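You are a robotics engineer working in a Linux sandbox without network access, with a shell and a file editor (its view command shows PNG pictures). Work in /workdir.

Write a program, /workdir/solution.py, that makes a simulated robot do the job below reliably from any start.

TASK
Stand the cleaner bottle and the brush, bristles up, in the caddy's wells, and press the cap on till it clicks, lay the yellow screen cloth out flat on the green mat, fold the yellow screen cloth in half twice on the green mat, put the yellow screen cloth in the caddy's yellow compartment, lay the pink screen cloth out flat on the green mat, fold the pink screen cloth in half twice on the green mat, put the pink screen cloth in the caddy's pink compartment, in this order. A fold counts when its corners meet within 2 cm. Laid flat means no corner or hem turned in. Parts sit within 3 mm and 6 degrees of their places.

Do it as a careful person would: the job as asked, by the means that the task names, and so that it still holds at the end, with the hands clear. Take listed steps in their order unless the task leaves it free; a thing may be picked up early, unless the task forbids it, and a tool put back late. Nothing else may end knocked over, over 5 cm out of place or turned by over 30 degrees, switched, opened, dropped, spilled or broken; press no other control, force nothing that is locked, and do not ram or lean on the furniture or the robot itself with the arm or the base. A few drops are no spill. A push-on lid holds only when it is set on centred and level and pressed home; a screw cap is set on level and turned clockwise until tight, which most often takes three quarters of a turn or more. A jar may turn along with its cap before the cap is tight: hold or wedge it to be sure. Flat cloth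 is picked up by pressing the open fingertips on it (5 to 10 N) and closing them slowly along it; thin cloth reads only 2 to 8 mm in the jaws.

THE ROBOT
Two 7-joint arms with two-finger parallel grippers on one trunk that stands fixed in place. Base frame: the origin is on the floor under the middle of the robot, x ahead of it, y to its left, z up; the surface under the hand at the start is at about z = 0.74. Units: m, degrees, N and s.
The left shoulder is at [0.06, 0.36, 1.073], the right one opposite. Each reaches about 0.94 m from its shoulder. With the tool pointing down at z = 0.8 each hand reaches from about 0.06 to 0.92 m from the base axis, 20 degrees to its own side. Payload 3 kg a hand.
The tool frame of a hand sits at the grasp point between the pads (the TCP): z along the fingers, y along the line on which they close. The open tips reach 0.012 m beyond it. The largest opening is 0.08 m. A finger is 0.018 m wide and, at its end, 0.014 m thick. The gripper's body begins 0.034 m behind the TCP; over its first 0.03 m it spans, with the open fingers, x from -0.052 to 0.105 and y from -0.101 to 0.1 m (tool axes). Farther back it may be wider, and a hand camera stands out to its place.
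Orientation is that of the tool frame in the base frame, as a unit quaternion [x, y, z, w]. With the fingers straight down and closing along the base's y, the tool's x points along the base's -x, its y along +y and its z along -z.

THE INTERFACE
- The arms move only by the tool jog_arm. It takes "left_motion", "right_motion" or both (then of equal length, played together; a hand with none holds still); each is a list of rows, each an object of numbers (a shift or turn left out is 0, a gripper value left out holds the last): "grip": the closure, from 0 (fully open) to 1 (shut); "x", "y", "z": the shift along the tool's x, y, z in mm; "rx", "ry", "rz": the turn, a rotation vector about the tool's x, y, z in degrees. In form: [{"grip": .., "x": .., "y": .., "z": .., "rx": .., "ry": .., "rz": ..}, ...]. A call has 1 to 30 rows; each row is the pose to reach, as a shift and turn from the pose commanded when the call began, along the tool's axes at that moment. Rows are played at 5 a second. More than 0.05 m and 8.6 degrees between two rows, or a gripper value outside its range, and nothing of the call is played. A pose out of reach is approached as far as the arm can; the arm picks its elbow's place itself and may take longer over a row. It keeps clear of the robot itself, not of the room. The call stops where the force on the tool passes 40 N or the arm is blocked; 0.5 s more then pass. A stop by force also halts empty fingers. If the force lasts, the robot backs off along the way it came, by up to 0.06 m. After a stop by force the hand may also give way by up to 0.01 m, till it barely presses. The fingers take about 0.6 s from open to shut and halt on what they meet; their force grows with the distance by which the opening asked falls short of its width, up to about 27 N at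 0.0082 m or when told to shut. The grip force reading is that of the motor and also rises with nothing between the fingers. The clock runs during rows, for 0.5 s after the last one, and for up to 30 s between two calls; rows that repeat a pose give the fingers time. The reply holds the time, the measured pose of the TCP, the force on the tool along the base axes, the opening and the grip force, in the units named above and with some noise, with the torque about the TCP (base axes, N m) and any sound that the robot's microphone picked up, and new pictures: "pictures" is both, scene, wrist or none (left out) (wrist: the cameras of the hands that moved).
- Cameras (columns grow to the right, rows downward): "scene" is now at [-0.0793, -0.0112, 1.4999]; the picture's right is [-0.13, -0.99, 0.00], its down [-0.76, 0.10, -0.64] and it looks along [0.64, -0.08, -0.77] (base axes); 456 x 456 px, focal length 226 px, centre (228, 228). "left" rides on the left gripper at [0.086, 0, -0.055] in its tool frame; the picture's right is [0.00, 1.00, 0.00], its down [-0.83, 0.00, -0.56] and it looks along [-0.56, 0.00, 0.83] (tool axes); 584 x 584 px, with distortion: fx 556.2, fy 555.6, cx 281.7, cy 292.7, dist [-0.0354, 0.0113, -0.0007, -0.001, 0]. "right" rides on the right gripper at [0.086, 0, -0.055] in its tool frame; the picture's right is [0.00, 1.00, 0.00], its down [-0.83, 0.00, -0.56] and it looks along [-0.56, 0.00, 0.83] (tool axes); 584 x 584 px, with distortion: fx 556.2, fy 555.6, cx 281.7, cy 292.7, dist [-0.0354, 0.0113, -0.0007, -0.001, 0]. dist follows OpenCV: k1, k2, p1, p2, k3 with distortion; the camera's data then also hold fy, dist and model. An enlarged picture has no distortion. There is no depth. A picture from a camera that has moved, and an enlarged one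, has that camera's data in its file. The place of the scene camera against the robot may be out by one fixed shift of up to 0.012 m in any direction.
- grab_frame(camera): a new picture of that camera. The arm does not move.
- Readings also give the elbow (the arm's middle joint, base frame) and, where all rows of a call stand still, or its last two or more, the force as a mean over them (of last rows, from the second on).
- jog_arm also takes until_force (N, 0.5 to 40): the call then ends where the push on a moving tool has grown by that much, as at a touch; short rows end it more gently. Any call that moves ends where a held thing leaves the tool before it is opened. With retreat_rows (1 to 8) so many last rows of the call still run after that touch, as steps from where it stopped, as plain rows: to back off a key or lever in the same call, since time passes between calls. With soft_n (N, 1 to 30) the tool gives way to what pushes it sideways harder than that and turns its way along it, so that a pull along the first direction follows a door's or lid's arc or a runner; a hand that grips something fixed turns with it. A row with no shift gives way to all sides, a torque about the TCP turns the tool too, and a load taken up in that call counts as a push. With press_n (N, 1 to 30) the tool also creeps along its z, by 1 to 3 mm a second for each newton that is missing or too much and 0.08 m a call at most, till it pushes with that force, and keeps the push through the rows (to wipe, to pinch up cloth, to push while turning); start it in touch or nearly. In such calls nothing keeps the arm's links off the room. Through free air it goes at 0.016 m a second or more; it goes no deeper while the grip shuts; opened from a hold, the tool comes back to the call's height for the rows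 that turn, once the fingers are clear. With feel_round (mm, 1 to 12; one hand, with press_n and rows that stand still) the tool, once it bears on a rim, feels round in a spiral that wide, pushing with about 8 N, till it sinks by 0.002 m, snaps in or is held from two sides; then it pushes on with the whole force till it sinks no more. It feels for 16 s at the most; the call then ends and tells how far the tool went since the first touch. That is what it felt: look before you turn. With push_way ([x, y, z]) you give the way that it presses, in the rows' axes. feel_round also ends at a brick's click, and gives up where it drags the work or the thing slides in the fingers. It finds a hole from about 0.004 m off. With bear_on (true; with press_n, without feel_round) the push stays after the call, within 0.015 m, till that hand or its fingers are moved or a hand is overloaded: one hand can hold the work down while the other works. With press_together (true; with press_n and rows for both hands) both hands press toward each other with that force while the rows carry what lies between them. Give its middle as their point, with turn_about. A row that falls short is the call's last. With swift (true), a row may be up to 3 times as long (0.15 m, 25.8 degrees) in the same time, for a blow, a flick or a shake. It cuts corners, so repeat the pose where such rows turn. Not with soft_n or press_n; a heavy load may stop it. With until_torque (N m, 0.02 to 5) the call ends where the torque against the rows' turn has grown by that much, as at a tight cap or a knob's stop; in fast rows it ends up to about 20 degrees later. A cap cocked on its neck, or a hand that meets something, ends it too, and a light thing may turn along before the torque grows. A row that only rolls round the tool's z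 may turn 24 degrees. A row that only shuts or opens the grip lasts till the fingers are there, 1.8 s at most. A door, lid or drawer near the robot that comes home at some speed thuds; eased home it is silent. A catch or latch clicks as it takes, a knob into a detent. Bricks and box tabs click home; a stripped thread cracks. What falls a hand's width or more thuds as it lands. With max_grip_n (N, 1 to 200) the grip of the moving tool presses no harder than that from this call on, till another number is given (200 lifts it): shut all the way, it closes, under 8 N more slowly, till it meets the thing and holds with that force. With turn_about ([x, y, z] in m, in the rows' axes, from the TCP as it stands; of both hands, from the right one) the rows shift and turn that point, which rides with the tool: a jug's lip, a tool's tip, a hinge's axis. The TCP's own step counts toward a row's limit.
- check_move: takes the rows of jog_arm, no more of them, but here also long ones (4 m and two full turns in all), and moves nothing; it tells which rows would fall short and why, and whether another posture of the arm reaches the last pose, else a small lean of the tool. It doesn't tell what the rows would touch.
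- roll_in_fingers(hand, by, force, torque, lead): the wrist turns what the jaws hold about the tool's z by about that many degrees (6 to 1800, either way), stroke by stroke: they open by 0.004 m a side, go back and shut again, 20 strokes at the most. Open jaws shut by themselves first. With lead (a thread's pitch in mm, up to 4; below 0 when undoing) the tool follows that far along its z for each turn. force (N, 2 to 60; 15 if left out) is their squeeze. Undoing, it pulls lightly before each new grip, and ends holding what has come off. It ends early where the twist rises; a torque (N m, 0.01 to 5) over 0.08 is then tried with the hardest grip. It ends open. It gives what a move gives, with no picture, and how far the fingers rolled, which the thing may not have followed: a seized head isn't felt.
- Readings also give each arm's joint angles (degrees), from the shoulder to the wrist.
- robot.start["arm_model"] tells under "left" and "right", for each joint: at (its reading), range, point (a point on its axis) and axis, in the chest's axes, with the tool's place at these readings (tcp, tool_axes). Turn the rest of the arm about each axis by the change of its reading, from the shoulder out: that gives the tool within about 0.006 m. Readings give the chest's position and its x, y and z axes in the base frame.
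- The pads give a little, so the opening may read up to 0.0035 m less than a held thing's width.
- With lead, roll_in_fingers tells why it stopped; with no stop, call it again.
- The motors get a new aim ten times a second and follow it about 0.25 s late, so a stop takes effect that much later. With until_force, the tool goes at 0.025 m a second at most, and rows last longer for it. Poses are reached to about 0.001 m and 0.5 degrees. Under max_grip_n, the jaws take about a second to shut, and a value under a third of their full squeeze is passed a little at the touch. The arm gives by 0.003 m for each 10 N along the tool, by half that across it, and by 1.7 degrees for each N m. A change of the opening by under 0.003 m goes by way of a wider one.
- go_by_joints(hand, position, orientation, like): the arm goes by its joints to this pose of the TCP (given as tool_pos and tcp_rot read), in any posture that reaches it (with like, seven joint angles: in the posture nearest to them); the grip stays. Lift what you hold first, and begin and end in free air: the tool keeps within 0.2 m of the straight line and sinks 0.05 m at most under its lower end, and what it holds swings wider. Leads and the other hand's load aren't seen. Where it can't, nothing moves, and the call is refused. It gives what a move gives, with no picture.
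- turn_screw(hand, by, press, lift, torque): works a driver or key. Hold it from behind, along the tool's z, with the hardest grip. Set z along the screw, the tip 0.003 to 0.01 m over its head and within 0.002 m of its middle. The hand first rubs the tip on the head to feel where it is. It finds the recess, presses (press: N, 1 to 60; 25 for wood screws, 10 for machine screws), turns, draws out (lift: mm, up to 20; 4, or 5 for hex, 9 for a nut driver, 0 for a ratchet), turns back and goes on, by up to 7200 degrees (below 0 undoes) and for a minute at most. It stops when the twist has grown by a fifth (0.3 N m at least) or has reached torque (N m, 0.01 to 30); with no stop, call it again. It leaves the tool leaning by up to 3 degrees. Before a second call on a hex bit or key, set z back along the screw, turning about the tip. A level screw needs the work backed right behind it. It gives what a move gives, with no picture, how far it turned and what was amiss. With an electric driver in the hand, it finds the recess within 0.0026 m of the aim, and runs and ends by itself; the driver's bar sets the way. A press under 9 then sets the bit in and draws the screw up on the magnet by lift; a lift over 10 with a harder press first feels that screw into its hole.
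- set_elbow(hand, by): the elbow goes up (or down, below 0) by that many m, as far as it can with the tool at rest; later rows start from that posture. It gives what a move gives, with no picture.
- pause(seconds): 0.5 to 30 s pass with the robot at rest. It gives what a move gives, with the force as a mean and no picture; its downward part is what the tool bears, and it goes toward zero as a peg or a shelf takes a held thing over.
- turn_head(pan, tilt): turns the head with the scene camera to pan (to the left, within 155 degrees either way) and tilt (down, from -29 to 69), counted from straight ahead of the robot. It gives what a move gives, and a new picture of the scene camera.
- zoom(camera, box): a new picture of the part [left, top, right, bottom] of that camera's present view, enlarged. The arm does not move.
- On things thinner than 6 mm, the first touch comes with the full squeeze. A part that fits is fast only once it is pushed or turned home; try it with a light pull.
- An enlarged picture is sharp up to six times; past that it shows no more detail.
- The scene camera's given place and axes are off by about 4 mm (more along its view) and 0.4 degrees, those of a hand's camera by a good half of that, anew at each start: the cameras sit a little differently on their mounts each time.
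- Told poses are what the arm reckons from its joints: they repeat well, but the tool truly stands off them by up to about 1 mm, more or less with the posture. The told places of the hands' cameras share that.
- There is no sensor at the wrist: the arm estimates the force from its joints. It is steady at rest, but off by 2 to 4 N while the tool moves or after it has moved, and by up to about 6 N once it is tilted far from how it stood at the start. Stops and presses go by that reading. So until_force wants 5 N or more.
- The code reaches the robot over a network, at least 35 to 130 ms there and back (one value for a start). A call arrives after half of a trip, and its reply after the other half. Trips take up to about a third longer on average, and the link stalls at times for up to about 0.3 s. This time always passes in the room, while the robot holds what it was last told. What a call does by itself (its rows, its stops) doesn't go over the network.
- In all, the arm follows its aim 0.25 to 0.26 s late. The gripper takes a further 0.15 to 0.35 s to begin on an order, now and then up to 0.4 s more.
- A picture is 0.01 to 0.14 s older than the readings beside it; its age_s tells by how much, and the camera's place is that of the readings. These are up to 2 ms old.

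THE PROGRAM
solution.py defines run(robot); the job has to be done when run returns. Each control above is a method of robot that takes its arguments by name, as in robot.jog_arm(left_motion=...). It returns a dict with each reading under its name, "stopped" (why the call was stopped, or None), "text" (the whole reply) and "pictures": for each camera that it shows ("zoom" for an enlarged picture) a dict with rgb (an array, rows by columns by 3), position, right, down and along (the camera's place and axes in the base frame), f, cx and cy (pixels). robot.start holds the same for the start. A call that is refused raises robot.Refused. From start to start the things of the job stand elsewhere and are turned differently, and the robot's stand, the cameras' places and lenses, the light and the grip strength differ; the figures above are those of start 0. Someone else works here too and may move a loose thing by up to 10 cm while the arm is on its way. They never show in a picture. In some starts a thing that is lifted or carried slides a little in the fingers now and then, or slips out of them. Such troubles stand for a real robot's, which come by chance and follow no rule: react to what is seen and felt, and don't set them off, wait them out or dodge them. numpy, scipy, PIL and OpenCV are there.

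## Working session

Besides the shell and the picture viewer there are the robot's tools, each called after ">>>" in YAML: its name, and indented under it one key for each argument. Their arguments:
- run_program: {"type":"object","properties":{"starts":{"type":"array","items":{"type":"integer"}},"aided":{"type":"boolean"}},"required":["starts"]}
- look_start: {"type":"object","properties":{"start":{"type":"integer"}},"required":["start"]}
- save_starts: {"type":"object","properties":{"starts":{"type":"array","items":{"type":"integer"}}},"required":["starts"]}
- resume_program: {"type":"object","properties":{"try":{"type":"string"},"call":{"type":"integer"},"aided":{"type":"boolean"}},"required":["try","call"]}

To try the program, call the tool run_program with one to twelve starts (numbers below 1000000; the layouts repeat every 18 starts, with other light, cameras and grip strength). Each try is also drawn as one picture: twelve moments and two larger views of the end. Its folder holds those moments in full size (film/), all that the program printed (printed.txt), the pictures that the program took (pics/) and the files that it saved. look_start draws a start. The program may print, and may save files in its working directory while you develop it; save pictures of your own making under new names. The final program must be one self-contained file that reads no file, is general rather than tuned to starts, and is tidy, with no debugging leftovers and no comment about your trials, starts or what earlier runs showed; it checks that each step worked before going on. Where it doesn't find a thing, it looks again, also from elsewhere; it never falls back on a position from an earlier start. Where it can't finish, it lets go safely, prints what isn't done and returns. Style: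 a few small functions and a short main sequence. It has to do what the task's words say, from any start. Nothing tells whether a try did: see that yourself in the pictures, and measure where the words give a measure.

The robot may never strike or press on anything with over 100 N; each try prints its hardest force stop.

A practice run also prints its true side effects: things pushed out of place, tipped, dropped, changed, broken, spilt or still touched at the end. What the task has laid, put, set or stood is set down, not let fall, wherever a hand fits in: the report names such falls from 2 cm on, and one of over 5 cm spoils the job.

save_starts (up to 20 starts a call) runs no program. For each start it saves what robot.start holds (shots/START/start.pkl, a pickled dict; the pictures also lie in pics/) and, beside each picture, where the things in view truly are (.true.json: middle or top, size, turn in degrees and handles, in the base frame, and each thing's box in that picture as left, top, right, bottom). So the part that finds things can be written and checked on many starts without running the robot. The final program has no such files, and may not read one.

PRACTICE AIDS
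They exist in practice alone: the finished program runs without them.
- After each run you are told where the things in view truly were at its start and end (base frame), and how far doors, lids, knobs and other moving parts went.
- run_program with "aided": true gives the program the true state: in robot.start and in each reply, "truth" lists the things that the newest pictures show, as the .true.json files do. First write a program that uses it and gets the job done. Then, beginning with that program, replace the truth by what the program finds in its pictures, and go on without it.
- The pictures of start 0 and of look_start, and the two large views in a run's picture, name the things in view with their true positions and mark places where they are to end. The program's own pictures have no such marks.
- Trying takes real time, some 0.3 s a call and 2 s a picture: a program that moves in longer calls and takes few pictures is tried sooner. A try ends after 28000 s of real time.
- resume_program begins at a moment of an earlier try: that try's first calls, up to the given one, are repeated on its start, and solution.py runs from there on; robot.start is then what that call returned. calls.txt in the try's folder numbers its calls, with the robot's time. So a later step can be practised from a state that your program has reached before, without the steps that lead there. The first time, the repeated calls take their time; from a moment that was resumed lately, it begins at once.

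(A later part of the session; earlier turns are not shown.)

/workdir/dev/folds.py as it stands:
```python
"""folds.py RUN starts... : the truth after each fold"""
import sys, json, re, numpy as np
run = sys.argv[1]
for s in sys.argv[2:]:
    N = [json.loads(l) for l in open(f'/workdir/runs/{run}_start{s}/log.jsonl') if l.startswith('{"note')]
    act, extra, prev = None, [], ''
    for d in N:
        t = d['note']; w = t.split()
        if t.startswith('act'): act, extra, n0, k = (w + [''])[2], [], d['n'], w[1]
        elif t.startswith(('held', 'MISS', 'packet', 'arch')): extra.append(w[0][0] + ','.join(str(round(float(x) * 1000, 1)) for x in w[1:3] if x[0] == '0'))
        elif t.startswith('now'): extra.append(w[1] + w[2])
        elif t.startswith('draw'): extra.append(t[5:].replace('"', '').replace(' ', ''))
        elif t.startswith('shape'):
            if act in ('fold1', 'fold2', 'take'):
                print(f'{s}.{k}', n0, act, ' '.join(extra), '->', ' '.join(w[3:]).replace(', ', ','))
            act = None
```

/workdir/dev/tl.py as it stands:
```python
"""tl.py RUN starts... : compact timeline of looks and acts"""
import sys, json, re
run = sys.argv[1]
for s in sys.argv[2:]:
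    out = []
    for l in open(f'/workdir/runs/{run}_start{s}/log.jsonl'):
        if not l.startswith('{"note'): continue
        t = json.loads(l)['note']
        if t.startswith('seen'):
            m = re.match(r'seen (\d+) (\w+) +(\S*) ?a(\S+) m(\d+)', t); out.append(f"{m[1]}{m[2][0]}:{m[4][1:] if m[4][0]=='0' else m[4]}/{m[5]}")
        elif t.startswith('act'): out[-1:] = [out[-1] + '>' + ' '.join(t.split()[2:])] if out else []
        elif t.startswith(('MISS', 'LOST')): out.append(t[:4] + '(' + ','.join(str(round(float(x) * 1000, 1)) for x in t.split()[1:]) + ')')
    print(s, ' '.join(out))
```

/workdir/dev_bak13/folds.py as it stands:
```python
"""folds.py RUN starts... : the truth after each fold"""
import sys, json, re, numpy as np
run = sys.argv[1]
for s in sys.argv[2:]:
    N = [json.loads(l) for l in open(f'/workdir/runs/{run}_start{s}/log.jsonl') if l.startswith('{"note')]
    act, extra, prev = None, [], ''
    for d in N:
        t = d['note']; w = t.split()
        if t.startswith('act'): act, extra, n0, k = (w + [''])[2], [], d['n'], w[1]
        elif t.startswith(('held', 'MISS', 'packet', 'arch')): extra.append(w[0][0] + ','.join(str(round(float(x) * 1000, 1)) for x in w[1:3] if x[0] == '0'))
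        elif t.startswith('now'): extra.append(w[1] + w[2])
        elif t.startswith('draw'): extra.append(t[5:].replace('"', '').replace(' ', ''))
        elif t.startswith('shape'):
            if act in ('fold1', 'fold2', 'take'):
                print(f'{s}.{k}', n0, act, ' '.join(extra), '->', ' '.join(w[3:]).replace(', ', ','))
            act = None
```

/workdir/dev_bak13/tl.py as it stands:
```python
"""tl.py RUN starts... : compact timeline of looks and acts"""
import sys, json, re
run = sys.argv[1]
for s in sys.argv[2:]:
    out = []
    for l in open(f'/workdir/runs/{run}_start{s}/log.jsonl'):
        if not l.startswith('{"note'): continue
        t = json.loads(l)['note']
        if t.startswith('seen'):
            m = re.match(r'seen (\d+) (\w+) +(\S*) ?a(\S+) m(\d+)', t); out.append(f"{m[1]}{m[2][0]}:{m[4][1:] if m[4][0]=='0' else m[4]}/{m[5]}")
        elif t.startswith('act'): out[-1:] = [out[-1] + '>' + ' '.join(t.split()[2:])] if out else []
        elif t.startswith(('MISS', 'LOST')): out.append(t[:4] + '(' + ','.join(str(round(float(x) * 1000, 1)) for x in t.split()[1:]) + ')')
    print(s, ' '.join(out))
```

```bash
cd /workdir; cat dev/skills.py
```

```text
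# ---------------------------------------------------------------- the work place

SHOULDER = {hand: np.array([0.06, 0.36 * side, 1.073]) for hand, side in SIDE.items()}
TILT = 21       # of the fingers that set a hem down
GRIP = 20       # on cloth, in N
ELBOW_UP = [10, 10, 0, 125, 0, 55, -80]     # joint angles


def view_pose(centre, height, yaw, pitch=-30):
    """The hand pose whose camera looks at a point of the table from that height."""
    turn = attitude(yaw, pitch)
    along = turn.apply([-0.56, 0, 0.83])
    camera = np.array([*centre[:2], TABLE]) + along * height / along[2]
    return (*(camera - turn.apply([0.086, 0, -0.055])), yaw, pitch, 0)


def strain(hand, place):
    """By how much a pose, or a place on the table, lies beyond the reach of a hand."""
    pose = np.r_[place, (0, 0, TOUCH, 0, 0, 0)[len(place):]]
    axis = attitude(*pose[3:]).apply(UP) if pose[4:].any() else -UP
    wrist = pose[:3] - 0.207 * axis - SHOULDER[hand]
    stretch = np.hypot(np.linalg.norm(np.cross(wrist, axis)) - 0.088, wrist @ axis) - 0.711
    return max(stretch, 0.24 - dist(pose, SHOULDER[hand]), 0.27 - pose[0])


def in_reach(hand, place):
    return strain(hand, place) < 0


def pair(middle, angle, gap, z, pitch=0):
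    """Poses of two hands side by side, cameras outward, the pair facing angle."""
    return {hand: (*(middle + side * towards(angle + 90) * gap / 2), z, angle - 90 * side, pitch, 0)
            for hand, side in SIDE.items()}


def leaning(poses, ahead, roll):
    """The same poses with the fingers pointing that many degrees ahead."""
    return {hand: (*pose[:5], roll * np.sign(towards(pose[3] + 90) @ ahead)) for hand, pose in poses.items()}


def in_turn(*pairs):
    return {hand: [poses[hand] for poses in pairs] for hand in SIDE}


def pair_angle(left, right):
    return wrap(heading(np.subtract(left[:2], right[:2])) - 90)


def lean(gap):
    """Hands that work close together lean apart."""
    return float(np.clip((0.16 - gap) * 250, 0, 15))


class Bench(Arms):
    """The arms together with what has been found out about the work place."""

    def __init__(self, robot):
        super().__init__(robot)
        self.errors = {}        # of the hand cameras' mounts
        self.mat = None         # near edge, far edge, left edge
        self.caddy = None       # x, y, and the heading from the yellow to the pink compartment
        self.places = {}        # where each part and cloth was last seen or put
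        self.other = None       # outline of the cloth that waits its turn

    def picture(self, hand):
        reply = self.state if hand in (self.state.get('pictures') or {}) else self.robot.grab_frame(camera=hand)
        return corrected(reply['pictures'][hand], self.errors.get(hand, np.zeros(6)))

    def calibrate(self, centre):
        views = []
        for turn, height, pitch in ((50, 0.3, 0), (0, 0.47, -8), (-50, 0.3, 0)):
            self.move({hand: [view_pose(centre, height, turn - 90 * side, pitch)] for hand, side in SIDE.items()},
                      smooth=2, opening=0.08, pictures='wrist')
            views += [(hand, self.picture(hand)) for hand in SIDE]
        self.errors = mount_errors(views, centre)

    def find_bearings(self):
        """Finds the mat and the caddy with the head's camera, then more closely with those of the hands."""
        pic = self.state['pictures']['scene']
        for pan in (0, -25, 25, None):
            self.mat = mat_bounds(pic, (0.65, 0), 0.75)
            self.caddy, match = caddy_pose(pic, (0.65, -0.15), 0.5)
            if self.mat is not None and match > 0.25:
                break
            if pan is None:
                raise Failed('the mat and the caddy are not to be seen')
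            self.move({hand: [(0.45, 0.6 * side, 1.1)] for hand, side in SIDE.items()})
            pic = self.robot.turn_head(pan=pan, tilt=48)['pictures']['scene']
        near, right, left = self.room()
        for name in COMPARTMENTS:
            ring = self.outline_in(pic, name, (near + 0.2, left))
            self.places[name] = np.array([near + 0.2, left]) if ring is None else ring.mean(axis=0)
        self.calibrate(np.array([near + 0.15, right + 0.14]))
        end = ((self.mat[0] + self.mat[1]) / 2, self.mat[2] - 0.2)
        self.move({'left': [view_pose(end, 0.6, -90)], 'right': [self.rest_pose('right')]}, pictures='wrist')
        closer = mat_bounds(self.picture('left'), end, 0.33)
        if closer is not None:
            self.mat = np.where(abs(closer - self.mat) < 0.04, closer, self.mat)

    def look_at_caddy(self, *first_view):
        """Finds the caddy anew with the right hand's camera from (height, yaw, pitch), and gives the picture."""
        self.untwist()
        self.park('left')
        for view in (first_view, (0.58, 90, -10), (0.58, 45, -10)):
            self.move({'right': [view_pose(self.caddy, *view)]}, opening=0.08, pictures='wrist')
            pic = self.picture('right')
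            caddy, match = caddy_pose(pic, self.caddy, 0.3)
            if match > 0.4:
                self.caddy = caddy
                return pic
        raise Failed('the caddy is not to be seen')

    def well(self, part):
        return in_caddy(self.caddy, part.well)

    def caddy_corners(self, margin=0.0):
        return in_caddy(self.caddy, rectangle((0, 0), 0.195 + margin, 0.128 + margin))

    def room(self):
        """The free part of the mat: its near, right and left bounds."""
        return max(self.mat[0] + 0.02, 0.38), self.caddy_corners()[:, 1].max() + 0.04, self.mat[2] - 0.16

    def placed(self, figure):
        """The shift that brings a figure into the free part of the mat, as near to both arms as may be."""
        near, right, left = self.room()
        low, high = np.min(figure, axis=0), np.max(figure, axis=0)
        return np.array([near - low[0], max(right - low[1], min(-(low[1] + high[1]) / 2, left - high[1]))])

    def rest_pose(self, hand):
        y = self.room()[1] - 0.2 if hand == 'right' else max(self.room()[1] + 0.35, 0.3)
        return (0.53, y, 1.03, -90 * SIDE[hand], 0, 0)

    def park(self, hand):
        if not self.is_at(hand, self.rest_pose(hand)):
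            self.move({hand: [self.rest_pose(hand)]})

    def untwist(self, always=False):
        """Sets right an arm whose elbow has wandered aside, before it meets a joint's limit or the other arm."""
        for hand in SIDE:
            joints, pose = self.state[hand + '_joint angles'], self.rest_pose(hand)
            if always or abs(joints[2]) > 25 or joints[3] < 20:
                self.move({hand: [(KEEP, KEEP, max(self.pose(hand)[2], 1.0))]})
                with suppress(self.robot.Refused):
                    self.state = self.robot.go_by_joints(hand=hand, position=[float(v) for v in pose[:3]], like=ELBOW_UP,
                                                         orientation=attitude(*pose[3:]).as_quat().tolist())
                self.aims[hand] = self.measured(hand)

    def outline_in(self, pic, name, centre):
        """The largest outline of a colour on the mat to the left of the caddy."""
        self.plan = plan = Plan(pic, centre, 0.36, TABLE + 0.002)
        bounds = [(self.mat[0] - 0.03, self.caddy[1]), (self.mat[1] + 0.1, self.mat[2] + 0.03)]
        within = cv2.rectangle(np.zeros(plan.rgb.shape[:2], np.uint8), *plan.pixels(bounds).tolist(), 1, -1)
        cv2.fillPoly(within, [plan.pixels(self.caddy_corners(-0.005))], 0)
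        return largest(plan, cv2.morphologyEx(colour(plan.rgb, name), cv2.MORPH_CLOSE, np.ones((3, 3), np.uint8)) & within)

    def cloth_outline(self, name, centre, height):
        """The cloth's outline as the left hand's camera sees it from above, and whether it is seen whole."""
        views = [view_pose(centre + 0.1 * height * towards(yaw), height, yaw) for yaw in (-90, -115, -140, -165)]
        self.untwist()
        self.move({'left': [min(views, key=lambda view: max(strain('left', view), -0.04))], 'right': [self.rest_pose('right')]},
                  opening=0.08, pictures='wrist')
        pic = self.picture('left')
        ring = self.outline_in(pic, name, centre)
        if ring is None:
            return None, False
        u, v = project(pic, np.c_[ring, np.full(len(ring), TABLE)]).T
        across = abs(u - pic['cx'])
        return ring, not np.any((across > 274) | (v < 6) | (v > 576) | ((v > 420) & (across > 188)))

    def find_cloth(self, name, height=0.52):
        """The cloth's outline, looked for where it should be and then all over the mat. None if it is not there."""
        near, right, left = self.room()
        others = [np.array([x, y]) for y in (left, right + 0.1) for x in (near + 0.28, near + 0.1)]
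        centre = self.places[name]
        for _ in range(7):
            ring, whole = self.cloth_outline(name, np.array([np.clip(centre[0], 0.42, 0.74), centre[1]]), height)
            if whole or ring is None and not others:
                break
            centre, height = others.pop(0) if ring is None else (ring.min(axis=0) + ring.max(axis=0)) / 2, 0.58
        if ring is not None:
            self.places[name] = ring.mean(axis=0)
            seen(self, name, ring)
        return ring

    def cloth_in_caddy(self, name):
        plan = Plan(self.look_at_caddy(0.47, 90, -26), self.caddy, 0.28, FLOOR + 0.004)
        within = cv2.fillPoly(np.zeros(plan.rgb.shape[:2], np.uint8), [plan.pixels(self.caddy_corners(0.03))], 1)
        ring = largest(plan, cv2.morphologyEx(colour(plan.rgb, name) & within, cv2.MORPH_OPEN, disc(19)))
        seen(self, name, ring, plan)
        return ring

    def on_mat(self, points, margin):
        return all(self.mat[0] - margin < x < self.mat[1] + margin and y < self.mat[2] + margin for x, y in points)

    def can_pinch(self, hand, spot):
        fingers = [spot.at + towards(spot.across) * offset for offset in (-0.04, 0, 0.04)]
        blocks = [self.caddy_corners(0.008)] + ([] if self.other is None else [self.other])
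        return (in_reach(hand, spot.at) and in_reach(hand, spot.at + spot.shift) and self.on_mat(fingers, 0.014)
                and all(depth_in(block, finger) < -0.012 for block in blocks for finger in fingers))

    def can_hold(self, spots):
        left, right = spots['left'].at, spots['right'].at
        angle, gap = pair_angle(left, right), dist(left, right)
        yaws = [wrap(spots[hand].across + 90, angle - 90 * side, 180) for hand, side in SIDE.items()]
        twist = max(abs(yaw - angle + 90 * side) for yaw, side in zip(yaws, SIDE.values()))
        return (abs(angle) < (62 if gap > 0.2 else 50) and gap > 0.095 + 0.002 * twist
                and all(abs(yaw + 80 * side) < 90 for yaw, side in zip(yaws, SIDE.values()))
                and all(self.can_pinch(hand, spot) for hand, spot in spots.items()))


# ---------------------------------------------------------------- handling cloth

def wobbling(path):
    """The path with a slight turn in every other row: a row without any motion would wait for the fingers."""
    path = np.array(path)
    path[-2::-2, 3] += 0.6
    return path


def slide(bench, shifts, last, step, force):
    """Presses the fingertips on the cloth and takes them to another opening in steps, each hand shifting along."""
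    ends = {hand: bench.pose(hand)[:2] + shift for hand, shift in shifts.items()}
    for _ in range(3):
        firsts = {hand: bench.width(hand) for hand in shifts}
        counts = {hand: int(max(abs(last - firsts[hand]) / step, dist(end, bench.pose(hand)) / 0.02) + 0.5) for hand, end in ends.items()}
        rows = np.arange(-5, max(counts.values()) + 2)
        paths, openings = {}, {}
        for hand, end in ends.items():
            pose, parts = bench.pose(hand), np.clip(rows / max(counts[hand], 1), 0, 1)
            path = np.array([[*(pose[:2] + part * (end - pose[:2])), *pose[2:]] for part in parts])
            paths[hand] = wobbling(path) if dist(end, pose) < 0.001 * counts[hand] else path
            openings[hand] = [None] * 5 + list(np.linspace(firsts[hand], last, counts[hand] + 1)[1:])
        reply = bench.play(paths, openings, press_n=force, max_grip_n=200)
        if not reply['stopped'] or all(abs(bench.width(hand) - last) < 0.005 for hand in shifts):
            break


def squeeze(bench, hands, rise, ease=0.003):
    """Eases the fingertips off the mat, shuts them and lifts. Cloth that is squeezed and pressed at once rears up."""
    eased = {hand: np.r_[bench.pose(hand)[:2], bench.measured(hand)[2] + ease, bench.pose(hand)[3:]] for hand in hands}
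    paths = {hand: [pose + (0, 0, rise * part, 0, 0, 0) for part in (0, 0, 0, 0.3, 1)] for hand, pose in eased.items()}
    for openings in ([None, 0], [0], [0]):
        if not bench.play(paths, dict.fromkeys(hands, openings), max_grip_n=GRIP)['stopped']:
            break


def holding(bench, hands):
    return [hand for hand in hands if 0.0009 < bench.width(hand) < 0.03]


def hover(bench, spots, span):
    """Brings the open hands over their spots. True if they get there."""
    angle, pitch = 0, 0
    if len(spots) == 2:
        angle, pitch = pair_angle(spots['left'].at, spots['right'].at), lean(dist(spots['left'].at, spots['right'].at))
    for hand in set(SIDE) - set(spots):
        bench.park(hand)
    yaws = {hand: wrap(spot.across + 90, angle - (90 if len(spots) == 2 else 80) * SIDE[hand], 180) for hand, spot in spots.items()}
    return bench.go({hand: (*spot.at, TOUCH + 0.07, yaws[hand], pitch, 0) for hand, spot in spots.items()}, opening=span, max_grip_n=200)


def pinch(bench, spots, span=SPAN, force=7, rise=0.025, step=0.008, ajar=0.013):
    """Presses the open fingertips on the cloth, closes them slowly and lifts a little. True if every hand has cloth."""
    bench.move({hand: [(*spot.at, TOUCH + 0.008)] for hand, spot in spots.items()}, speed=0.16)
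    slide(bench, {hand: spot.shift * (1 - ajar / span) for hand, spot in spots.items()}, ajar, step, force)
    squeeze(bench, spots, rise)
    return len(holding(bench, spots)) == len(spots)


def smooth_out(bench, shifts, span, force):
    """Opens the fingers while they press on the cloth, which spreads what they had pinched up, and lifts them."""
    slide(bench, shifts, span, span / 5, force)
    bench.move({hand: [(KEEP, KEEP, TOUCH + 0.08)] for hand in shifts})


def put_back(bench, spots, span=SPAN):
    if all(dist(bench.pose(hand), spot.at + spot.shift) < 0.02 and bench.pose(hand)[2] < TOUCH + 0.05
           for hand, spot in spots.items()):
        bench.move({hand: [(KEEP, KEEP, TOUCH + 0.005)] for hand in spots}, speed=0.08)
        smooth_out(bench, {hand: -spot.shift for hand, spot in spots.items()}, span, 7)


def let_down(bench):
    """Sets down the cloth that still hangs from a hand, and gives its new middle."""
    near, right, left = bench.room()
    hands = holding(bench, SIDE)
    if len(hands) == 2:
        bench.move({'right': [()]}, opening=0.06)
    for hand in hands[:1]:
        first, last = (0.09, 0.34) if hand == 'left' else (0.17, 0.05)
        way = [(near + 0.12, right + first, 1.1, -90 * SIDE[hand], 0, 0), (KEEP, right + last, TOUCH + 0.012)]
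        for attempt in range(3):
            if attempt:
                bench.untwist(always=True)
            bench.go({name: (KEEP, KEEP, 1.1) for name in SIDE})
            bench.park(other_hand(hand))
            if bench.reach({hand: way}, smooth=3):
                break
        else:
            bench.move({hand: [(KEEP, KEEP, TOUCH + 0.012)]}, until_force=8)
        bench.move({hand: [()]}, opening=0.06)
        bench.move({hand: [(KEEP, KEEP, TOUCH + 0.08)]})
    return np.array([near + 0.12, right + 0.2])


def drag_out(bench, ring, first, last, skip=0):
    """Lifts the cloth by one tip and draws it along the mat from first to last. Gives its new middle."""
    middle = ring.mean(axis=0)
    ranked = sorted(tips(ring), key=lambda tip: (dist(tip.at, last) < 0.09) - tip.corner - 4 * dist(tip.at, middle))
    spots = [spot for tip in ranked for spot in tip_spots(tip)] + [edge_spot(ring, i) for i in range(0, len(ring), 20)]
    choices = [(hand, spot) for hand in SIDE for spot in spots if bench.can_pinch(hand, spot)]
    if not choices:
        raise Failed('no part of the cloth can be reached')
    hand, spot = choices[skip % len(choices)]
    show(bench, {hand: spot}, 'drag')
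    if not (hover(bench, {hand: spot}, SPAN) and pinch(bench, {hand: spot})):
        note(bench, 'MISS', bench.width(hand))
        put_back(bench, {hand: spot})
        return None
    if hand == 'right':
        return let_down(bench)
    over = middle if in_reach(hand, middle) else spot.at
    bench.move({hand: [(*over, 1.0), (*over, 1.16), (*first, 1.16, -90)]}, smooth=4)
    way = [(*(first + part * (last - first)), z) for part, z in ((0.36, 1.04), (0.87, 0.81), (1, TOUCH + 0.01))]
    if not bench.reach({hand: way}, speed=0.19, smooth=3):
        return let_down(bench)
    bench.move({hand: [()]}, opening=0.06)
    bench.move({hand: [(KEEP, KEEP, TOUCH + 0.08)]})
    return (first + last) / 2


def pair_on(point, end, ahead, angle, gap):
    """The poses of both hands at a point (distance to go, height, roll) of a straight course."""
    return leaning(pair(end - ahead * point[0], angle, gap, point[1], lean(gap)), ahead, point[2])


def along(course, *line):
    return in_turn(*[pair_on(point, *line) for point in course])


def draw_along(bench, goals, speed):
    """Takes a cloth along a course with both hands. True if they get to its end and still have the cloth."""
    return len(holding(bench, SIDE)) == 2 and bench.reach(goals, speed=speed, smooth=4) and len(holding(bench, SIDE)) == 2


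def over_edge(bench, end, top, length):
    """A course that lets a hanging cloth down in front of the table and draws it over the edge, that length below the hands.

    The edge strokes layers together and turns out corners that are tucked under.
    """
    edge = end[0] - bench.mat[0] + 0.023
    tilt = -np.clip(290 * (0.403 - bench.mat[0]), 20, 42)       # close to the trunk, the elbows would fold up
    arc = [(edge - length * np.cos(rise), TABLE + length * np.sin(rise), tilt * (0.6 * rise - 0.25)) for rise in (1.2, 0.8, 0.4)]
    return [(edge + 0.035, top, tilt), (edge + 0.035, TABLE + length, tilt), *arc]


def lay_course(bench, hold, gap, top):
    """Where a held cloth is laid: the pair's angle, the way of the drag, its length and end, and the cloth's middle."""
    held = pair_angle(hold.spots['left'].at, hold.spots['right'].at)
    way = -1 if hold.body is None or hold.body @ towards(held) > 0 else 1
    side = SIDE.get(hold.corner_hand, 1)
    courses = []
    for angle in (35 * side, 0) if hold.corner_hand and hold.length < 0.17 else (0,):
        ahead, across = way * towards(angle), side * towards(angle + 90)
        if hold.body is None:
            figure = [across * (gap / 2 + 0.03), -across * (gap / 2 + 0.03), ahead * 0.08, -ahead * 0.22]
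        else:
            corner = across * (gap / 2 + 0.014) + ahead * 0.085
            figure = [corner - a * across - b * ahead for a in (0, min(gap + 0.07, SIZE)) for b in (0, SIZE)]
        end = bench.placed(figure)
        runs = [run for run in np.arange(0.1, top - TABLE, 0.01)
                if all(in_reach(hand, pose) for hand, pose in pair(end - ahead * run, angle, gap, top).items())]
        runs *= all(in_reach(hand, pose) for hand, pose in pair(end + ahead * 0.04, angle, gap, TOUCH).items())
        courses.append((angle, ahead, max(runs, default=0.1), end, end + (np.min(figure, axis=0) + np.max(figure, axis=0)) / 2))
    return max(courses, key=lambda course: min(course[2], 0.27))


def spread(bench, hold, span):
    """Lifts the cloth in two hands, pulls it taut and lays it down with its body trailing. Gives its new middle."""
    spots = {hand: widened(spot, span) for hand, spot in hold.spots.items()}
    if not (hover(bench, spots, span) and pinch(bench, spots, span)):
        note(bench, 'MISS', bench.width('left'), bench.width('right'))
        put_back(bench, spots, span)
        return None
    left, right = bench.pose('left')[:2], bench.pose('right')[:2]
    gap, top = dist(left, right), 1.04 if hold.length > 0.22 and hold.body is not None else 1.1
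    angle, ahead, run, end, middle = lay_course(bench, hold, max(gap, hold.length), top)
    course = [(run, top, 0), (0.66 * run, TABLE + 0.72 * (top - TABLE), 0), (0.08, 0.81, TILT)]
    if ahead[0] > 0.99:
        course = over_edge(bench, end, top, 0.19)
    lifted = pair((left + right) / 2 + (0 if hold.body is None else 0.1 * hold.body), pair_angle(left, right), gap, 1.025, lean(gap))
    bench.move({hand: [lifted[hand], *poses] for hand, poses in along(course[:1], end, ahead, angle, gap).items()}, smooth=4)
    if len(holding(bench, SIDE)) == 2:
        bench.move(along(course[:1], end, ahead, angle, max(gap, hold.length) + 0.05), speed=0.025, until_force=5)
    note(bench, 'gap', round(gap, 3), round(dist(bench.pose('left'), bench.pose('right')), 3), 'run', round(run, 2), bench.width('left'), bench.width('right'))
    gap = dist(bench.pose('left'), bench.pose('right'))
    if not draw_along(bench, along(course + [(0.03, TOUCH + 0.028, TILT), (0, TOUCH + 0.028, TILT)], end, ahead, angle, gap), 0.16):
        note(bench, 'LOST', bench.width('left'), bench.width('right'))
        return let_down(bench)
    bench.move(along([(0, TOUCH + 0.005, TILT), (-0.003, TOUCH + 0.002, 0)], end, ahead, angle, gap), speed=0.04)
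    note(bench, 'down', bench.pose('left')[:2].round(3).tolist(), bench.pose('right')[:2].round(3).tolist(), ahead.round(2).tolist())
    smooth_out(bench, dict.fromkeys(SIDE, ahead * 0.05), 0.08, 5)
    return middle


def nip(bench, at, yaw, span, shift, roll=0):
    """A pinch of the right hand, which leans away from the caddy's wells. True if it has cloth."""
    above = (*at, TOUCH + 0.14, yaw, -12, roll)
    bench.park('left')
    if not bench.go({'right': above}, opening=span, max_grip_n=200):
        return False
    bench.move({'right': [(*at, TOUCH + 0.014)]})
    slide(bench, {'right': shift}, 0.012, 0.004, 5)
    squeeze(bench, ['right'], 0.004, 0.002)
    return bool(holding(bench, ['right']))


def fetch_back(bench, name):
    """Takes a cloth out of the caddy and lays it on the mat."""
    for attempt in range(4):
        ring = bench.cloth_in_caddy(name)
        if ring is None:
            return
        show(bench, {}, 'fetch')
        places = [in_caddy(bench.caddy, np.add(middle, offset)) for middle in COMPARTMENTS.values()
                  for offset in product((-0.035, 0, 0.035), (0, 0.03, 0.06))]
        at = sorted(places, key=lambda place: -depth_in(ring, place))[attempt]
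        if nip(bench, at, bench.caddy[2] + 90, 0.06, np.zeros(2)):
            bench.places[name] = let_down(bench)
            return
        bench.move({'right': [(KEEP, KEEP, TOUCH + 0.14)]})


def on_the_mat(bench, name):
    """The cloth's outline on the mat; it is fetched if it lies in the caddy."""
    ring = bench.find_cloth(name)
    if ring is None:
        fetch_back(bench, name)
        ring = bench.find_cloth(name)
    if ring is None:
        raise Failed(f'the {name} cloth is not to be found')
    return ring


def turn_on_mat(bench, ring, angle):
    """Turns the cloth about its middle under the open fingertips and shifts it within reach. Gives its new middle."""
    middle = centre_of(ring)
    turned = (ring - middle) @ np.array([towards(angle), towards(angle + 90)])
    goal = bench.placed(turned)
    pivot = np.maximum(goal, (goal[0], bench.room()[1] + np.linalg.norm(turned, axis=1).max() - 0.04))
    twist = angle + np.clip(0.35 * angle, -25, 25)      # the cloth lags behind the fingers
    bench.park('right')
    if bench.go({'left': (*middle, TOUCH + 0.07, -85 - twist / 2, 0, 0)}, opening=0.08):
        bench.move({'left': [(KEEP, KEEP, TOUCH + 0.008)]}, speed=0.16)
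        bench.play({'left': [bench.pose('left')] * 5}, press_n=5)
        bench.move({'left': [pivot, (*pivot, KEEP, -85 + twist / 2), goal]}, speed=0.08, press_n=5)
        bench.move({'left': [(KEEP, KEEP, TOUCH + 0.08)]})
    return goal


def stroke_corners(bench, corners):
    """Strokes the corners outwards with shut fingers just above the mat, as they may have been left standing up."""
    ways = [(corner, 0.04 * unit(corner - corners.mean(axis=0))) for corner in sorted(corners, key=lambda at: -at[0])]
    for two in (ways[:2], ways[2:]):
        spots, low = by_hand(*[Spot(corner - way, 0, way) for corner, way in two]), TOUCH + 0.004
        if bench.can_hold(spots) and hover(bench, spots, 0.001):
            bench.move({hand: [(KEEP, KEEP, low + 0.01)] for hand in SIDE}, speed=0.16)
            bench.move({hand: [(*spot.at, low), spot.at + spot.shift, (KEEP, KEEP, low + 0.025)] for hand, spot in spots.items()},
                       speed=0.055)


def nearly_open(ring):
    return area(ring) > 0.76 * SIZE ** 2


def ranked_holds(ring, crosswise, tried):
    """All ways to take the cloth in two hands, the best first. tried: the way into the cloth from a hem that was of no use."""
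    def rated(hold):
        if hold.body is None:
            return hold
        share = 0.4 * nearly_open(ring) if hold.body @ tried > 0.7 else 1
        return hold._replace(worth=hold.worth * share * (0.92 - 0.08 * hold.body[0]))
    found = tips(ring)
    holds = map(rated, [*corner_holds(ring, found), *hem_holds(ring, found), *(cross_holds(ring, found) if crosswise else ())])
    return sorted((hold for hold in holds if hold.worth > 0.1), key=lambda hold: -hold.worth)


def is_handy(bench, ring, hold):
    """Whether the hands get at a hold. A cloth that is nearly open is taken by its far hem, to go over the table's edge."""
    return bench.can_hold(hold.spots) and not (nearly_open(ring) and (hold.body is None or hold.body[0] > 0))


def worth_turning(ring, best, handy):
    """Whether a hem that the hands can't get at promises much more than the best one that they can."""
    return (best.body is not None and best.worth > max(0.55, 1.3 * handy[0].worth if handy else 0)
            and depth_in(ring, centre_of(ring)) > 0.055 and in_reach('left', centre_of(ring)))


def lay_flat(bench, name):
    """Opens the cloth out step by step until it lies flat where it can be folded. Gives its corners."""
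    misses, stalls, widest, crosswise, turned, laid = 0, 0, 0, True, False, np.zeros(2)
    for _ in range(60):
        ring = on_the_mat(bench, name)
        if laid.any() and has_shape(ring, SIZE, SIZE, 0.016, 0.026):
            show(bench, {}, 'stroke')
            stroke_corners(bench, quad(ring))
            ring = on_the_mat(bench, name)
        corners = corners_of(ring)
        if has_shape(ring, SIZE, SIZE, 0.011, 0.011) and bench.on_mat(corners, 0.004) and first_creases(bench, corners):
            return corners
        if area(ring) > widest + 0.002:
            stalls, widest = 0, area(ring)
        elif not misses and not turned:
            stalls += 1
        holds = ranked_holds(ring, crosswise, laid * (stalls > (area(ring) > 0.93 * SIZE ** 2))) if misses < 4 and stalls < 5 else []
        handy = [hold for hold in holds if is_handy(bench, ring, hold)]
        turned = bool(holds) and not turned and worth_turning(ring, holds[0], handy)
        if turned:
            show(bench, holds[0].spots, f'turn{-heading(-holds[0].body):.0f}')
            bench.places[name], laid = turn_on_mat(bench, ring, -heading(-holds[0].body)), np.zeros(2)
            continue
        handy = handy or [hold for hold in holds if bench.can_hold(hold.spots)]
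        if handy:
            hold = handy[min(misses // 2, len(handy) - 1)]
            show(bench, hold.spots, f'{"x" if hold.body is None else "h" if hold.corner_hand else "c"}{hold.worth:.1f}' + ('' if hold.body is None else 'NF'[int(hold.body[0] < 0)]))
            middle = spread(bench, hold, SPAN + 0.014 * (misses % 2))
            laid = np.zeros(2) if hold.body is None or middle is None else np.array([np.sign(hold.body[0]), 0])
        else:
            near, right, left = bench.room()
            first = np.array([near + 0.1, max(right + 0.02, -0.16)])
            middle = drag_out(bench, ring, first, np.array([near + 0.1, min(first[1] + 0.42, left + 0.08)]), misses)
            widest = 0
        misses = misses + 1 if middle is None else 0
        if middle is not None:
            bench.places[name], crosswise = middle, not handy or hold.body is not None
    raise Failed(f'the {name} cloth does not come to lie flat')


def move_aside(bench, name):
    """Gathers the cloth that has to wait at the mat's far left if it is in the other's way."""
    near, right, left = bench.room()
    x, y = min(bench.mat[1] - 0.1, 0.8), bench.mat[2] - 0.085
    for attempt in range(3):
        ring = on_the_mat(bench, name)
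        if attempt == 2 or not np.any((ring[:, 0] < near + 0.33) & (ring[:, 1] < min(right + 0.38, left - 0.04))):
            break
        if drag_out(bench, ring, np.array([x - 0.08, y]), np.array([x + 0.02, y]), attempt) is not None:
            bench.places[name] = np.array([x - 0.04, y])
    show(bench, {}, 'aside')
    return ring
```

```bash
cd /workdir; cat dev/fold.py; python3 dev/folds.py 095 163 170 172 179 174 175 169 | head -80; python3 dev/tl.py 095 162 164 178 167 177
```

```text
# ---------------------------------------------------------------- folding and putting away

# The ways in which the creases are laid: both hands get at the first fold's middle line, and the second heads for the caddy
FIRST_FOLD, SECOND_FOLD = -45, -35

# The fingers' course over a crease that is pressed down: the distance to go until its place, the TCP's height, the roll
IRONING = [(-0.008, TOUCH + 0.025, 0), (-0.022, TOUCH + 0.006, 0), (-0.024, TOUCH + 0.003, 0), (-0.024, TOUCH + 0.02, 0)]

# The right hand's course over a wall of the caddy: how far past the wall, the TCP's height, the roll
OVER_WALL = ((-0.02, 0.818, 38), (0.045, 0.804, 30), (0.125, 0.787, 8), (0.144, 0.77, 0), (0.156, 0.764, 0))

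# A packet enters the caddy over the long wall: where along it, how far towards the open side its crease is held,
# and the turn of the hand that keeps it off the bottle
Entry = namedtuple('Entry', 'x offset skew')
ENTRIES = {'yellow': Entry(-0.112, -0.012, -12), 'pink': Entry(0.111, 0.022, 0)}
LEAN = 11       # of the hand that holds a packet, for its reach


def middle_line(corners, side):
    """Pinches at the middles of a side and of the one opposite."""
    a, b = ((corners[k] + corners[(k + 1) % 4]) / 2 for k in (side, side + 2))
    return by_hand(*[Spot(end + way * 0.016, heading(way) + 90, np.zeros(2))
                     for end, way in ((a, unit(b - a)), (b, unit(a - b)))])


def first_creases(bench, corners):
    """The middle lines of a flat cloth that the hands can take, the handier one first."""
    lines = [middle_line(corners, side) for side in (0, 1)]
    return sorted(filter(bench.can_hold, lines), key=lambda spots: abs(pair_angle(spots['left'].at, spots['right'].at)))


def fold_course(bench, gap, angle):
    """Pairs of poses that draw a doubled cloth over the table's edge and on in a bend by that angle; and where they end."""
    ahead, turns = towards(angle), np.linspace(0, angle, 4)
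    bend = [np.sign(angle) * 0.17 * (towards(90) - towards(turn + 90)) for turn in turns]
    end = bend[-1] + ahead * 0.045
    middles = ((np.array([-0.057, 0]), towards(90)), (end + ahead * 0.03, perp(ahead)), (end - ahead * 0.135, perp(ahead)))
    swept = [middle + side * across * (gap / 2 + 0.016) for middle, across in middles for side in (1, -1)]
    shift = bench.placed([end + (ahead * 0.08 if angle == FIRST_FOLD else (0, -0.19)), *swept])
    if angle == SECOND_FOLD:
        shift[0] = bench.mat[0] + 0.077
    shift[0] -= np.clip(1.3 * strain('right', shift + end + ahead * 0.025) + 0.012, 0, 0.02)       # to be taken up again
    pairs = [pair_on(point, shift, towards(0), 0, gap) for point in over_edge(bench, shift, 0.92, 0.105)[:-1]]
    pairs += [pair(shift + point, turn, gap, TABLE + 0.072, lean(gap)) for point, turn in zip(bend, turns)]
    return pairs + [pair(shift + end, angle, gap, TOUCH + 0.012, lean(gap))], shift + end


def fold(bench, name, angle):
    """Lifts the cloth by the middle line in the hands, so that it hangs double, and lays it down aslant. True if it stays held."""
    left, right = bench.pose('left')[:2], bench.pose('right')[:2]
    gap, ahead = dist(left, right), towards(angle)
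    pairs, end = fold_course(bench, gap, angle)
    note(bench, 'held', bench.width('left'), bench.width('right'), angle)
    bench.move(in_turn(pair((left + right) / 2, pair_angle(left, right), gap, 0.92, lean(gap)), pairs[0]), speed=0.12, smooth=4)
    now(bench, 'hang')
    if not draw_along(bench, in_turn(*pairs[1:]), 0.1):
        note(bench, 'LOST', bench.width('left'), bench.width('right'))
        bench.places[name] = let_down(bench)
        return False
    now(bench, 'set')
    if angle == FIRST_FOLD:
        bench.move({hand: [()] for hand in SIDE}, opening=0.03)
        bench.move(along([(0, TOUCH + 0.035, 0)], end, ahead, angle, gap), speed=0.08)
        bench.move({hand: [()] for hand in SIDE}, opening=0.001)
        bench.move(along(IRONING, end, ahead, angle, gap), speed=0.04)
    bench.move({hand: [()] for hand in SIDE}, opening=0.02 if angle == FIRST_FOLD else 0.03)
    bench.move({hand: [(KEEP, KEEP, TOUCH + 0.08)] for hand in SIDE}, speed=0.12)
    bench.places[name] = end - ahead * 0.045
    return True


def pinch_crease(bench, spots, least):
    """Pinches up a ridge along a middle line. True if the fingers stand apart by the least for all its layers."""
    pinch(bench, spots, 0.06, 10, 0.005, 0.005)
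    if all(least < bench.width(hand) < 0.009 for hand in spots):
        return True
    note(bench, 'MISS', *[bench.width(hand) for hand in spots])
    put_back(bench, spots, 0.06)
    return False


def take_doubled(bench, spots):
    """Takes both layers of a doubled cloth by its middle line. True if both hands have them.

    Only at the crease do the layers rise together, so the right hand pinches there and lifts them into a ridge.
    The left one closes loosely round that ridge and follows it out to the open hem.
    """
    if not (hover(bench, spots, 0.06) and pinch_crease(bench, {'right': spots['right']}, 0.0033)):
        return False
    crease, hem, low, pitch = spots['right'].at, spots['left'].at, TOUCH + 0.007, bench.pose('left')[4]
    inner = crease + 0.085 * unit(hem - crease)
    bench.move({'right': [(KEEP, KEEP, TOUCH + 0.035, KEEP, 18)],
                'left': [(*inner, TOUCH + 0.05, KEEP, 15), (*inner, low)]}, speed=0.06)
    bench.move({'left': [()]}, opening=0.01)
    bench.move({'right': [(KEEP, KEEP, low + 0.004, KEEP, pitch)], 'left': [(*hem, low, KEEP, pitch)]}, speed=0.04)
    bench.move({'left': [()]}, opening=0, max_grip_n=GRIP)
    snap(bench, 'left', f"w{bench.width('left') * 1000:.1f}")
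    if 0.0038 < bench.width('left') < 0.009:
        return True
    note(bench, 'MISS', bench.width('left'), bench.width('right'))
    put_back(bench, spots, 0.07)
    return False


def fold_in_half(bench, name, corners):
    """Folds a flat cloth. Gives the corners of the doubled cloth."""
    spots = first_creases(bench, corners)[0]
    show(bench, spots, 'fold1')
    if hover(bench, spots, 0.06) and pinch_crease(bench, spots, 0.0009) and fold(bench, name, FIRST_FOLD):
        ring = bench.find_cloth(name, 0.45)
        if has_shape(ring, SIZE / 2, SIZE, 0.005):
            return corners_of(ring)
    return None


def is_packet(ring):
    return has_shape(ring, SIZE / 2, SIZE / 2, 0.012, 0.011)


def fold_again(bench, name, corners):
    """Folds a doubled cloth. Gives the corners of the packet."""
    for _ in range(5):
        spots = middle_line(corners, int(np.argmax(side_lengths(corners)[:2])))
        if not bench.can_hold(spots):
            break
        show(bench, spots, 'fold2')
        laid = take_doubled(bench, spots) and fold(bench, name, SECOND_FOLD)
        ring = bench.find_cloth(name, 0.45)
        if laid and is_packet(ring):
            return quad(ring)
        if not has_shape(ring, SIZE / 2, SIZE, 0.013):
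            break
        corners = corners_of(ring)
    return None


def grip_crease(bench, edge, inward):
    """Draws the packet's top layer back with one fingertip, which curls the crease up, and closes the other on that.

    True if all four layers are held.
    """
    above = (*(edge + inward * 0.0035), TOUCH + 0.06, heading(-inward) + 90, LEAN, 0)
    bench.park('left')
    if not bench.go({'right': above}, opening=0.039, max_grip_n=200):
        return False
    bench.move({'right': [(KEEP, KEEP, TOUCH + 0.012)]}, speed=0.1)
    bench.play({'right': [bench.pose('right')] * 6}, press_n=6)
    bench.move({'right': [bench.pose('right')[:2] + inward * 0.008]}, speed=0.01, press_n=6)
    slide(bench, {'right': inward * 0.0135}, 0.012, 0.004, 6)
    squeeze(bench, ['right'], 0.002, 0.002)
    now(bench, 'shut')
    note(bench, 'packet', bench.width('right'))
    if 0.0043 < bench.width('right') < 0.0085:
        return True
    bench.move({'right': [()]}, opening=0.03)
    bench.move({'right': [(KEEP, KEEP, TOUCH + 0.08)]})
    return False


def take_packet(bench, name, corners):
    """Takes the folded cloth by its last crease. True if it is held."""
    for _ in range(3):
        a, b = max(zip(corners, np.roll(corners, -1, axis=0)), key=lambda side: sum(side) @ towards(SECOND_FOLD))
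        show(bench, {}, 'take')
        if grip_crease(bench, (a + b) / 2 + ENTRIES[name].offset * unit(b - a), perp(unit(b - a))):
            return True
        ring = bench.find_cloth(name, 0.45)
        if not is_packet(ring):
            break
        corners = quad(ring)
    return False


def drawing(point, angle, z, roll):
    """The right hand's pose as it draws a packet towards an angle, rolled about the level crease that it holds."""
    yaw, pitch, roll = Rot.from_euler('ZXY', [angle + 90, roll, -LEAN], degrees=True).as_euler('ZYX', degrees=True)
    return (*point, z, yaw, -pitch, roll)


def lay_in(bench, name):
    """Draws the packet along the mat and over the caddy's wall. It never hangs free, so its layers stay as they lie."""
    entry, grip, facing, angle = ENTRIES[name], bench.pose('right')[:2], bench.pose('right')[3] - 90, bench.caddy[2] - 90
    wall, ahead, turned = in_caddy(bench.caddy, (entry.x, 0.126)), towards(angle), angle + entry.skew
    bend = CubicHermiteSpline([0, 1], [grip, wall - 0.05 * ahead], [0.18 * towards(facing), 0.12 * ahead])
    way = [drawing(bend(part), facing + part * (turned - facing), 0.792 + 0.023 * part, 10 + 27 * part ** 2)
           for part in np.linspace(0.15, 1, 7)]
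    way += [drawing(wall + past * ahead, turned, z, roll) for past, z, roll in OVER_WALL]
    arrived = bench.reach({'right': way}, speed=0.09, smooth=3)
    note(bench, 'ARRIVED' if arrived else 'LOST over the caddy', bench.width('right'), bench.state['stopped'])
    if not arrived and holding(bench, ['right']):
        bench.places[name] = let_down(bench)
        return
    bench.move({'right': [()]}, opening=0.02)
    bench.move({'right': [(KEEP, KEEP, 0.9)]})


def stow(bench, name, corners):
    """Puts the packet into its compartment. True if it is seen there, still folded."""
    bench.look_at_caddy(0.47, 90, -26)
    if not take_packet(bench, name, corners):
        return False
    lay_in(bench, name)
    ring = bench.cloth_in_caddy(name)
    show(bench, {}, 'stowed'); now(bench, 'stowed')
    walls = in_caddy(bench.caddy, rectangle(COMPARTMENTS[name], 0.104, 0.102))
    if ring is not None and 0.19 < area(ring) / SIZE ** 2 < 0.36 and all(depth_in(walls, point) > 0 for point in ring):
        return True
    fetch_back(bench, name)
    return False


def put_away(bench, name, waiting=None):
    """Lays a cloth flat, folds it twice and stows it. After a step that went wrong it begins anew."""
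    bench.other = waiting and move_aside(bench, waiting)
    for _ in range(6):
        corners = lay_flat(bench, name)
        for step in (fold_in_half, fold_again):
            corners = None if corners is None else step(bench, name, corners)
        if corners is not None and stow(bench, name, corners):
            return
    raise Failed(f'the {name} cloth does not stay neatly folded')
163.12 145 fold1 h2.6,2.6 hang298 set298 -> 0.53 [4,9,288,289,297,298] [147,294,149,301] 7
163.13 161 fold2 h5.4,4.4 hang18 set14 -> 0.27 [2,3,5,9,10,14] [151,148,152,152] 5
163.14 181 take shut15 p4.8 -> 0.27 [2,4,4,7,9,10] [152,170,155,147] 21
163.30 344 fold1 h2.8,2.6 hang311 set310 -> 0.52 [16,26,282,296,296,309] [149,299,147,309] 15
170.7 92 fold1 h2.5,2.5 hang295 set297 -> 0.52 [4,5,291,292,296,297] [149,298,147,295] 5
170.8 107 fold2 h6.5,4.3 hang18 set11 -> 0.27 [2,5,5,6,9,10] [152,150,151,150] 4
170.9 127 take shut10 p5.0 -> 0.27 [4,5,5,5,6,9] [151,152,155,152] 10
170.19 225 fold1 h2.5,2.5 hang301 set301 -> 0.52 [6,21,287,290,296,300] [148,293,148,301] 5
170.20 243 fold2 h5.2,4.3 hang45 set29 -> 0.28 [5,10,11,23,26,26] [153,148,158,151] 8
170.21 265 take shut27 p0.0 -> 0.27 [5,10,10,23,26,27] [152,149,158,151] 6
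170.22 275 take shut26 p0.0 -> 0.28 [5,10,11,22,25,26] [151,148,159,151] 6
170.23 286 take shut26 p0.0 -> 0.28 [5,9,10,23,26,26] [151,148,159,151] 6
172.11 141 fold1 h2.5,2.7 hang297 set298 -> 0.52 [3,28,283,285,296,298] [150,300,147,300] 4
172.12 156 fold2 h6.0,4.6 hang46 set31 -> 0.27 [4,5,6,27,29,30] [150,151,153,153] 4
172.13 176 take shut30 p5.0 -> 0.26 [3,4,4,4,6,7] [151,141,158,178] 12
172.23 271 fold1 h2.5,2.7 hang298 set303 -> 0.51 [10,28,283,291,293,301] [144,293,147,296] 6
172.24 288 fold2 h4.5,4.3 hang26 set31 -> 0.29 [6,8,9,26,31,31] [152,148,154,163] 17
179.11 146 fold1 h2.6,2.7 hang303 set305 -> 0.52 [8,24,280,286,298,303] [149,300,151,311] 18
179.26 288 fold1 h2.6,2.6 hang301 set300 -> 0.53 [5,6,291,294,296,300] [151,300,149,301] 4
179.27 304 fold2 h5.0,4.0 hang27 set13 -> 0.28 [6,6,9,9,13,14] [150,151,156,152] 4
179.28 324 take shut14 p4.6 -> 0.26 [5,7,7,8,9,10] [172,145,152,172] 12
174.8 101 fold1 h2.6,2.6 hang301 set303 -> 0.52 [7,12,283,290,295,302] [149,295,147,306] 9
174.9 116 fold2 M3.8,4.1 -> 0.5 [13,23,267,278,289,300] [145,283,152,302] 13
174.10 129 fold2 h4.4,4.9 hang49 set35 -> 0.28 [3,15,17,24,32,35] [155,151,167,153] 18
174.20 234 fold1 h2.5,2.6 hang297 set298 -> 0.53 [2,5,294,294,298,298] [151,300,148,301] 5
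174.21 251 fold2 h6.2,4.6 hang9 set11 -> 0.27 [3,4,4,7,9,10] [152,149,154,152] 3
174.22 271 take shut12 p4.7 -> 0.27 [3,4,4,6,9,9] [171,162,150,154] 21
174.30 351 fold1 h2.6,2.5 hang299 set298 -> 0.53 [5,5,289,293,293,298] [149,296,146,300] 7
175.6 88 fold1 h2.6,2.6 hang300 set301 -> 0.53 [2,5,293,295,298,300] [150,296,147,300] 6
175.7 103 fold2 h5.6,4.4 hang27 set15 -> 0.27 [2,2,3,11,13,13] [152,148,152,156] 8
175.8 123 take shut15 p4.8 -> 0.26 [2,4,5,11,11,12] [148,162,170,157] 14
169.12 142 fold1 h2.6,2.6 hang295 set298 -> 0.52 [5,8,293,294,297,298] [148,296,152,298] 5
169.13 160 fold2 h5.9,4.6 hang23 set12 -> 0.27 [4,6,8,8,10,11] [149,149,154,151] 4
169.14 182 take shut11 p4.3 -> 0.27 [4,6,7,7,10,10] [146,149,154,152] 4
169.15 192 take shut11 p4.3 -> 0.27 [4,6,7,8,10,11] [145,148,154,152] 5
169.16 203 take shut11 p4.6 -> 0.26 [4,4,7,7,8,9] [167,149,171,171] 21
162 0p:.26/59>aside 1y:.21/33>drag 2y:.39/115>c1.2N 3y:.65/15>c2.2F 4y:1.01/4>stroke 5y:1.01/4>fold1 6y:.51/5>fold2 7y:.26/3>take 8y:.29/20>stowed 9p:.26/60>drag 10p:.32/76>h0.2N 11p:.43/103>x0.2 12p:.63/79>c1.6F 13p:.97/7>stroke 14p:.98/6>fold1 15p:.51/7>fold2 MISS(2.7) 16p:.50/6>fold2 17p:.26/4>take 18p:.34/5>stowed
164 0p:.34/37>drag 1p:.27/51>aside 2y:.21/35>drag 3y:.36/64>x0.2 4y:.27/134>h0.1F 5y:.32/143>x0.1 6y:.65/15>c2.1F 7y:.99/5>stroke 8y:1.00/4>fold1 9y:.51/5>fold2 10y:.26/3>take 11y:.28/20>stowed 12p:.27/49>drag 13p:.45/26>h0.6F 14p:.66/34>c1.7N 15p:.97/6>stroke 16p:.98/3>fold1 17p:.50/5>fold2 18p:.26/10>take 19p:.27/12>stowed
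178 0p:.27/47>drag 1p:.21/20>aside 2y:.21/35>drag 3y:.36/132>h0.4F 4y:.54/25>h0.8N 5y:.78/30>c2.4F 6y:1.00/6>stroke 7y:1.01/5>fold1 8y:.51/5>fold2 9y:.26/4>take 10y:.30/20>stowed 11p:.21/20>drag 12p:.36/32>h0.4N 13p:.68/8>turn-88 14p:.65/22>c1.3F 15p:.75/21>c2.0N 16p:.99/5>stroke 17p:.99/5>fold1 18p:.51/5>fold2 19p:.26/4>take 20p:.29/14>stowed
167 0p:.28/39>drag 1p:.22/21>aside 2y:.21/34>drag 3y:.46/43>c1.1F 4y:.86/39>c1.2F 5y:.86/29>turn-98 6y:.85/31>c1.4F 7y:.91/9>c1.5F 8y:.88/27>turn174 9y:.75/49>c2.3F 10y:.99/5>stroke 11y:.99/5>fold1 12y:.51/5>fold2 13y:.26/4>take 14y:.28/13>stowed 15p:.22/21>drag 16p:.38/24>drag 17p:.38/27>x0.1 18p:.48/41>h0.4F LOST(3.6,0.0) 19p:.39/109>x0.2 20p:.51/73>c2.1F 21p:.91/15>c1.9F 22p:.88/15>turn-165 23p:.75/37>c2.1F 24p:.92/7>turn-176 25p:.81/15>c2.4F 26p:.99/4>stroke 27p:1.00/4>fold1 28p:.50/5>fold2 29p:.26/4>take 30p:.27/7>stowed
177 0p:.29/68>aside 1y:.20/34>drag 2y:.35/39>h0.6F 3y:.71/87>c1.8N 4y:.87/9>c2.4F 5y:.99/7>stroke 6y:1.01/7>fold1 7y:.51/4>fold2 8y:.26/4>take 9y:.30/17>stowed 10p:.30/69>drag 11p:.24/68>drag 12p:.31/112>h0.2N LOST(4.0,2.5) 13p:.29/228>h0.5F 14p:.31/183>x0.2 15p:.45/60>c0.2F 16p:.69/32>c0.6F 17p:.77/47>c1.1F 18p:.77/46>turn-103 19p:.73/31>h0.6N 20p:.72/25>turn91 21p:.72/23>h0.8N 22p:.93/17>c2.3F 23p:.95/4>c2.5F 24p:.95/3>turn-179 25p:.75/37>c2.5F 26p:1.00/3>stroke 27p:1.01/3>fold1 28p:.51/6>fold2 29p:.26/6>take 30p:.29/18>stowed
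```

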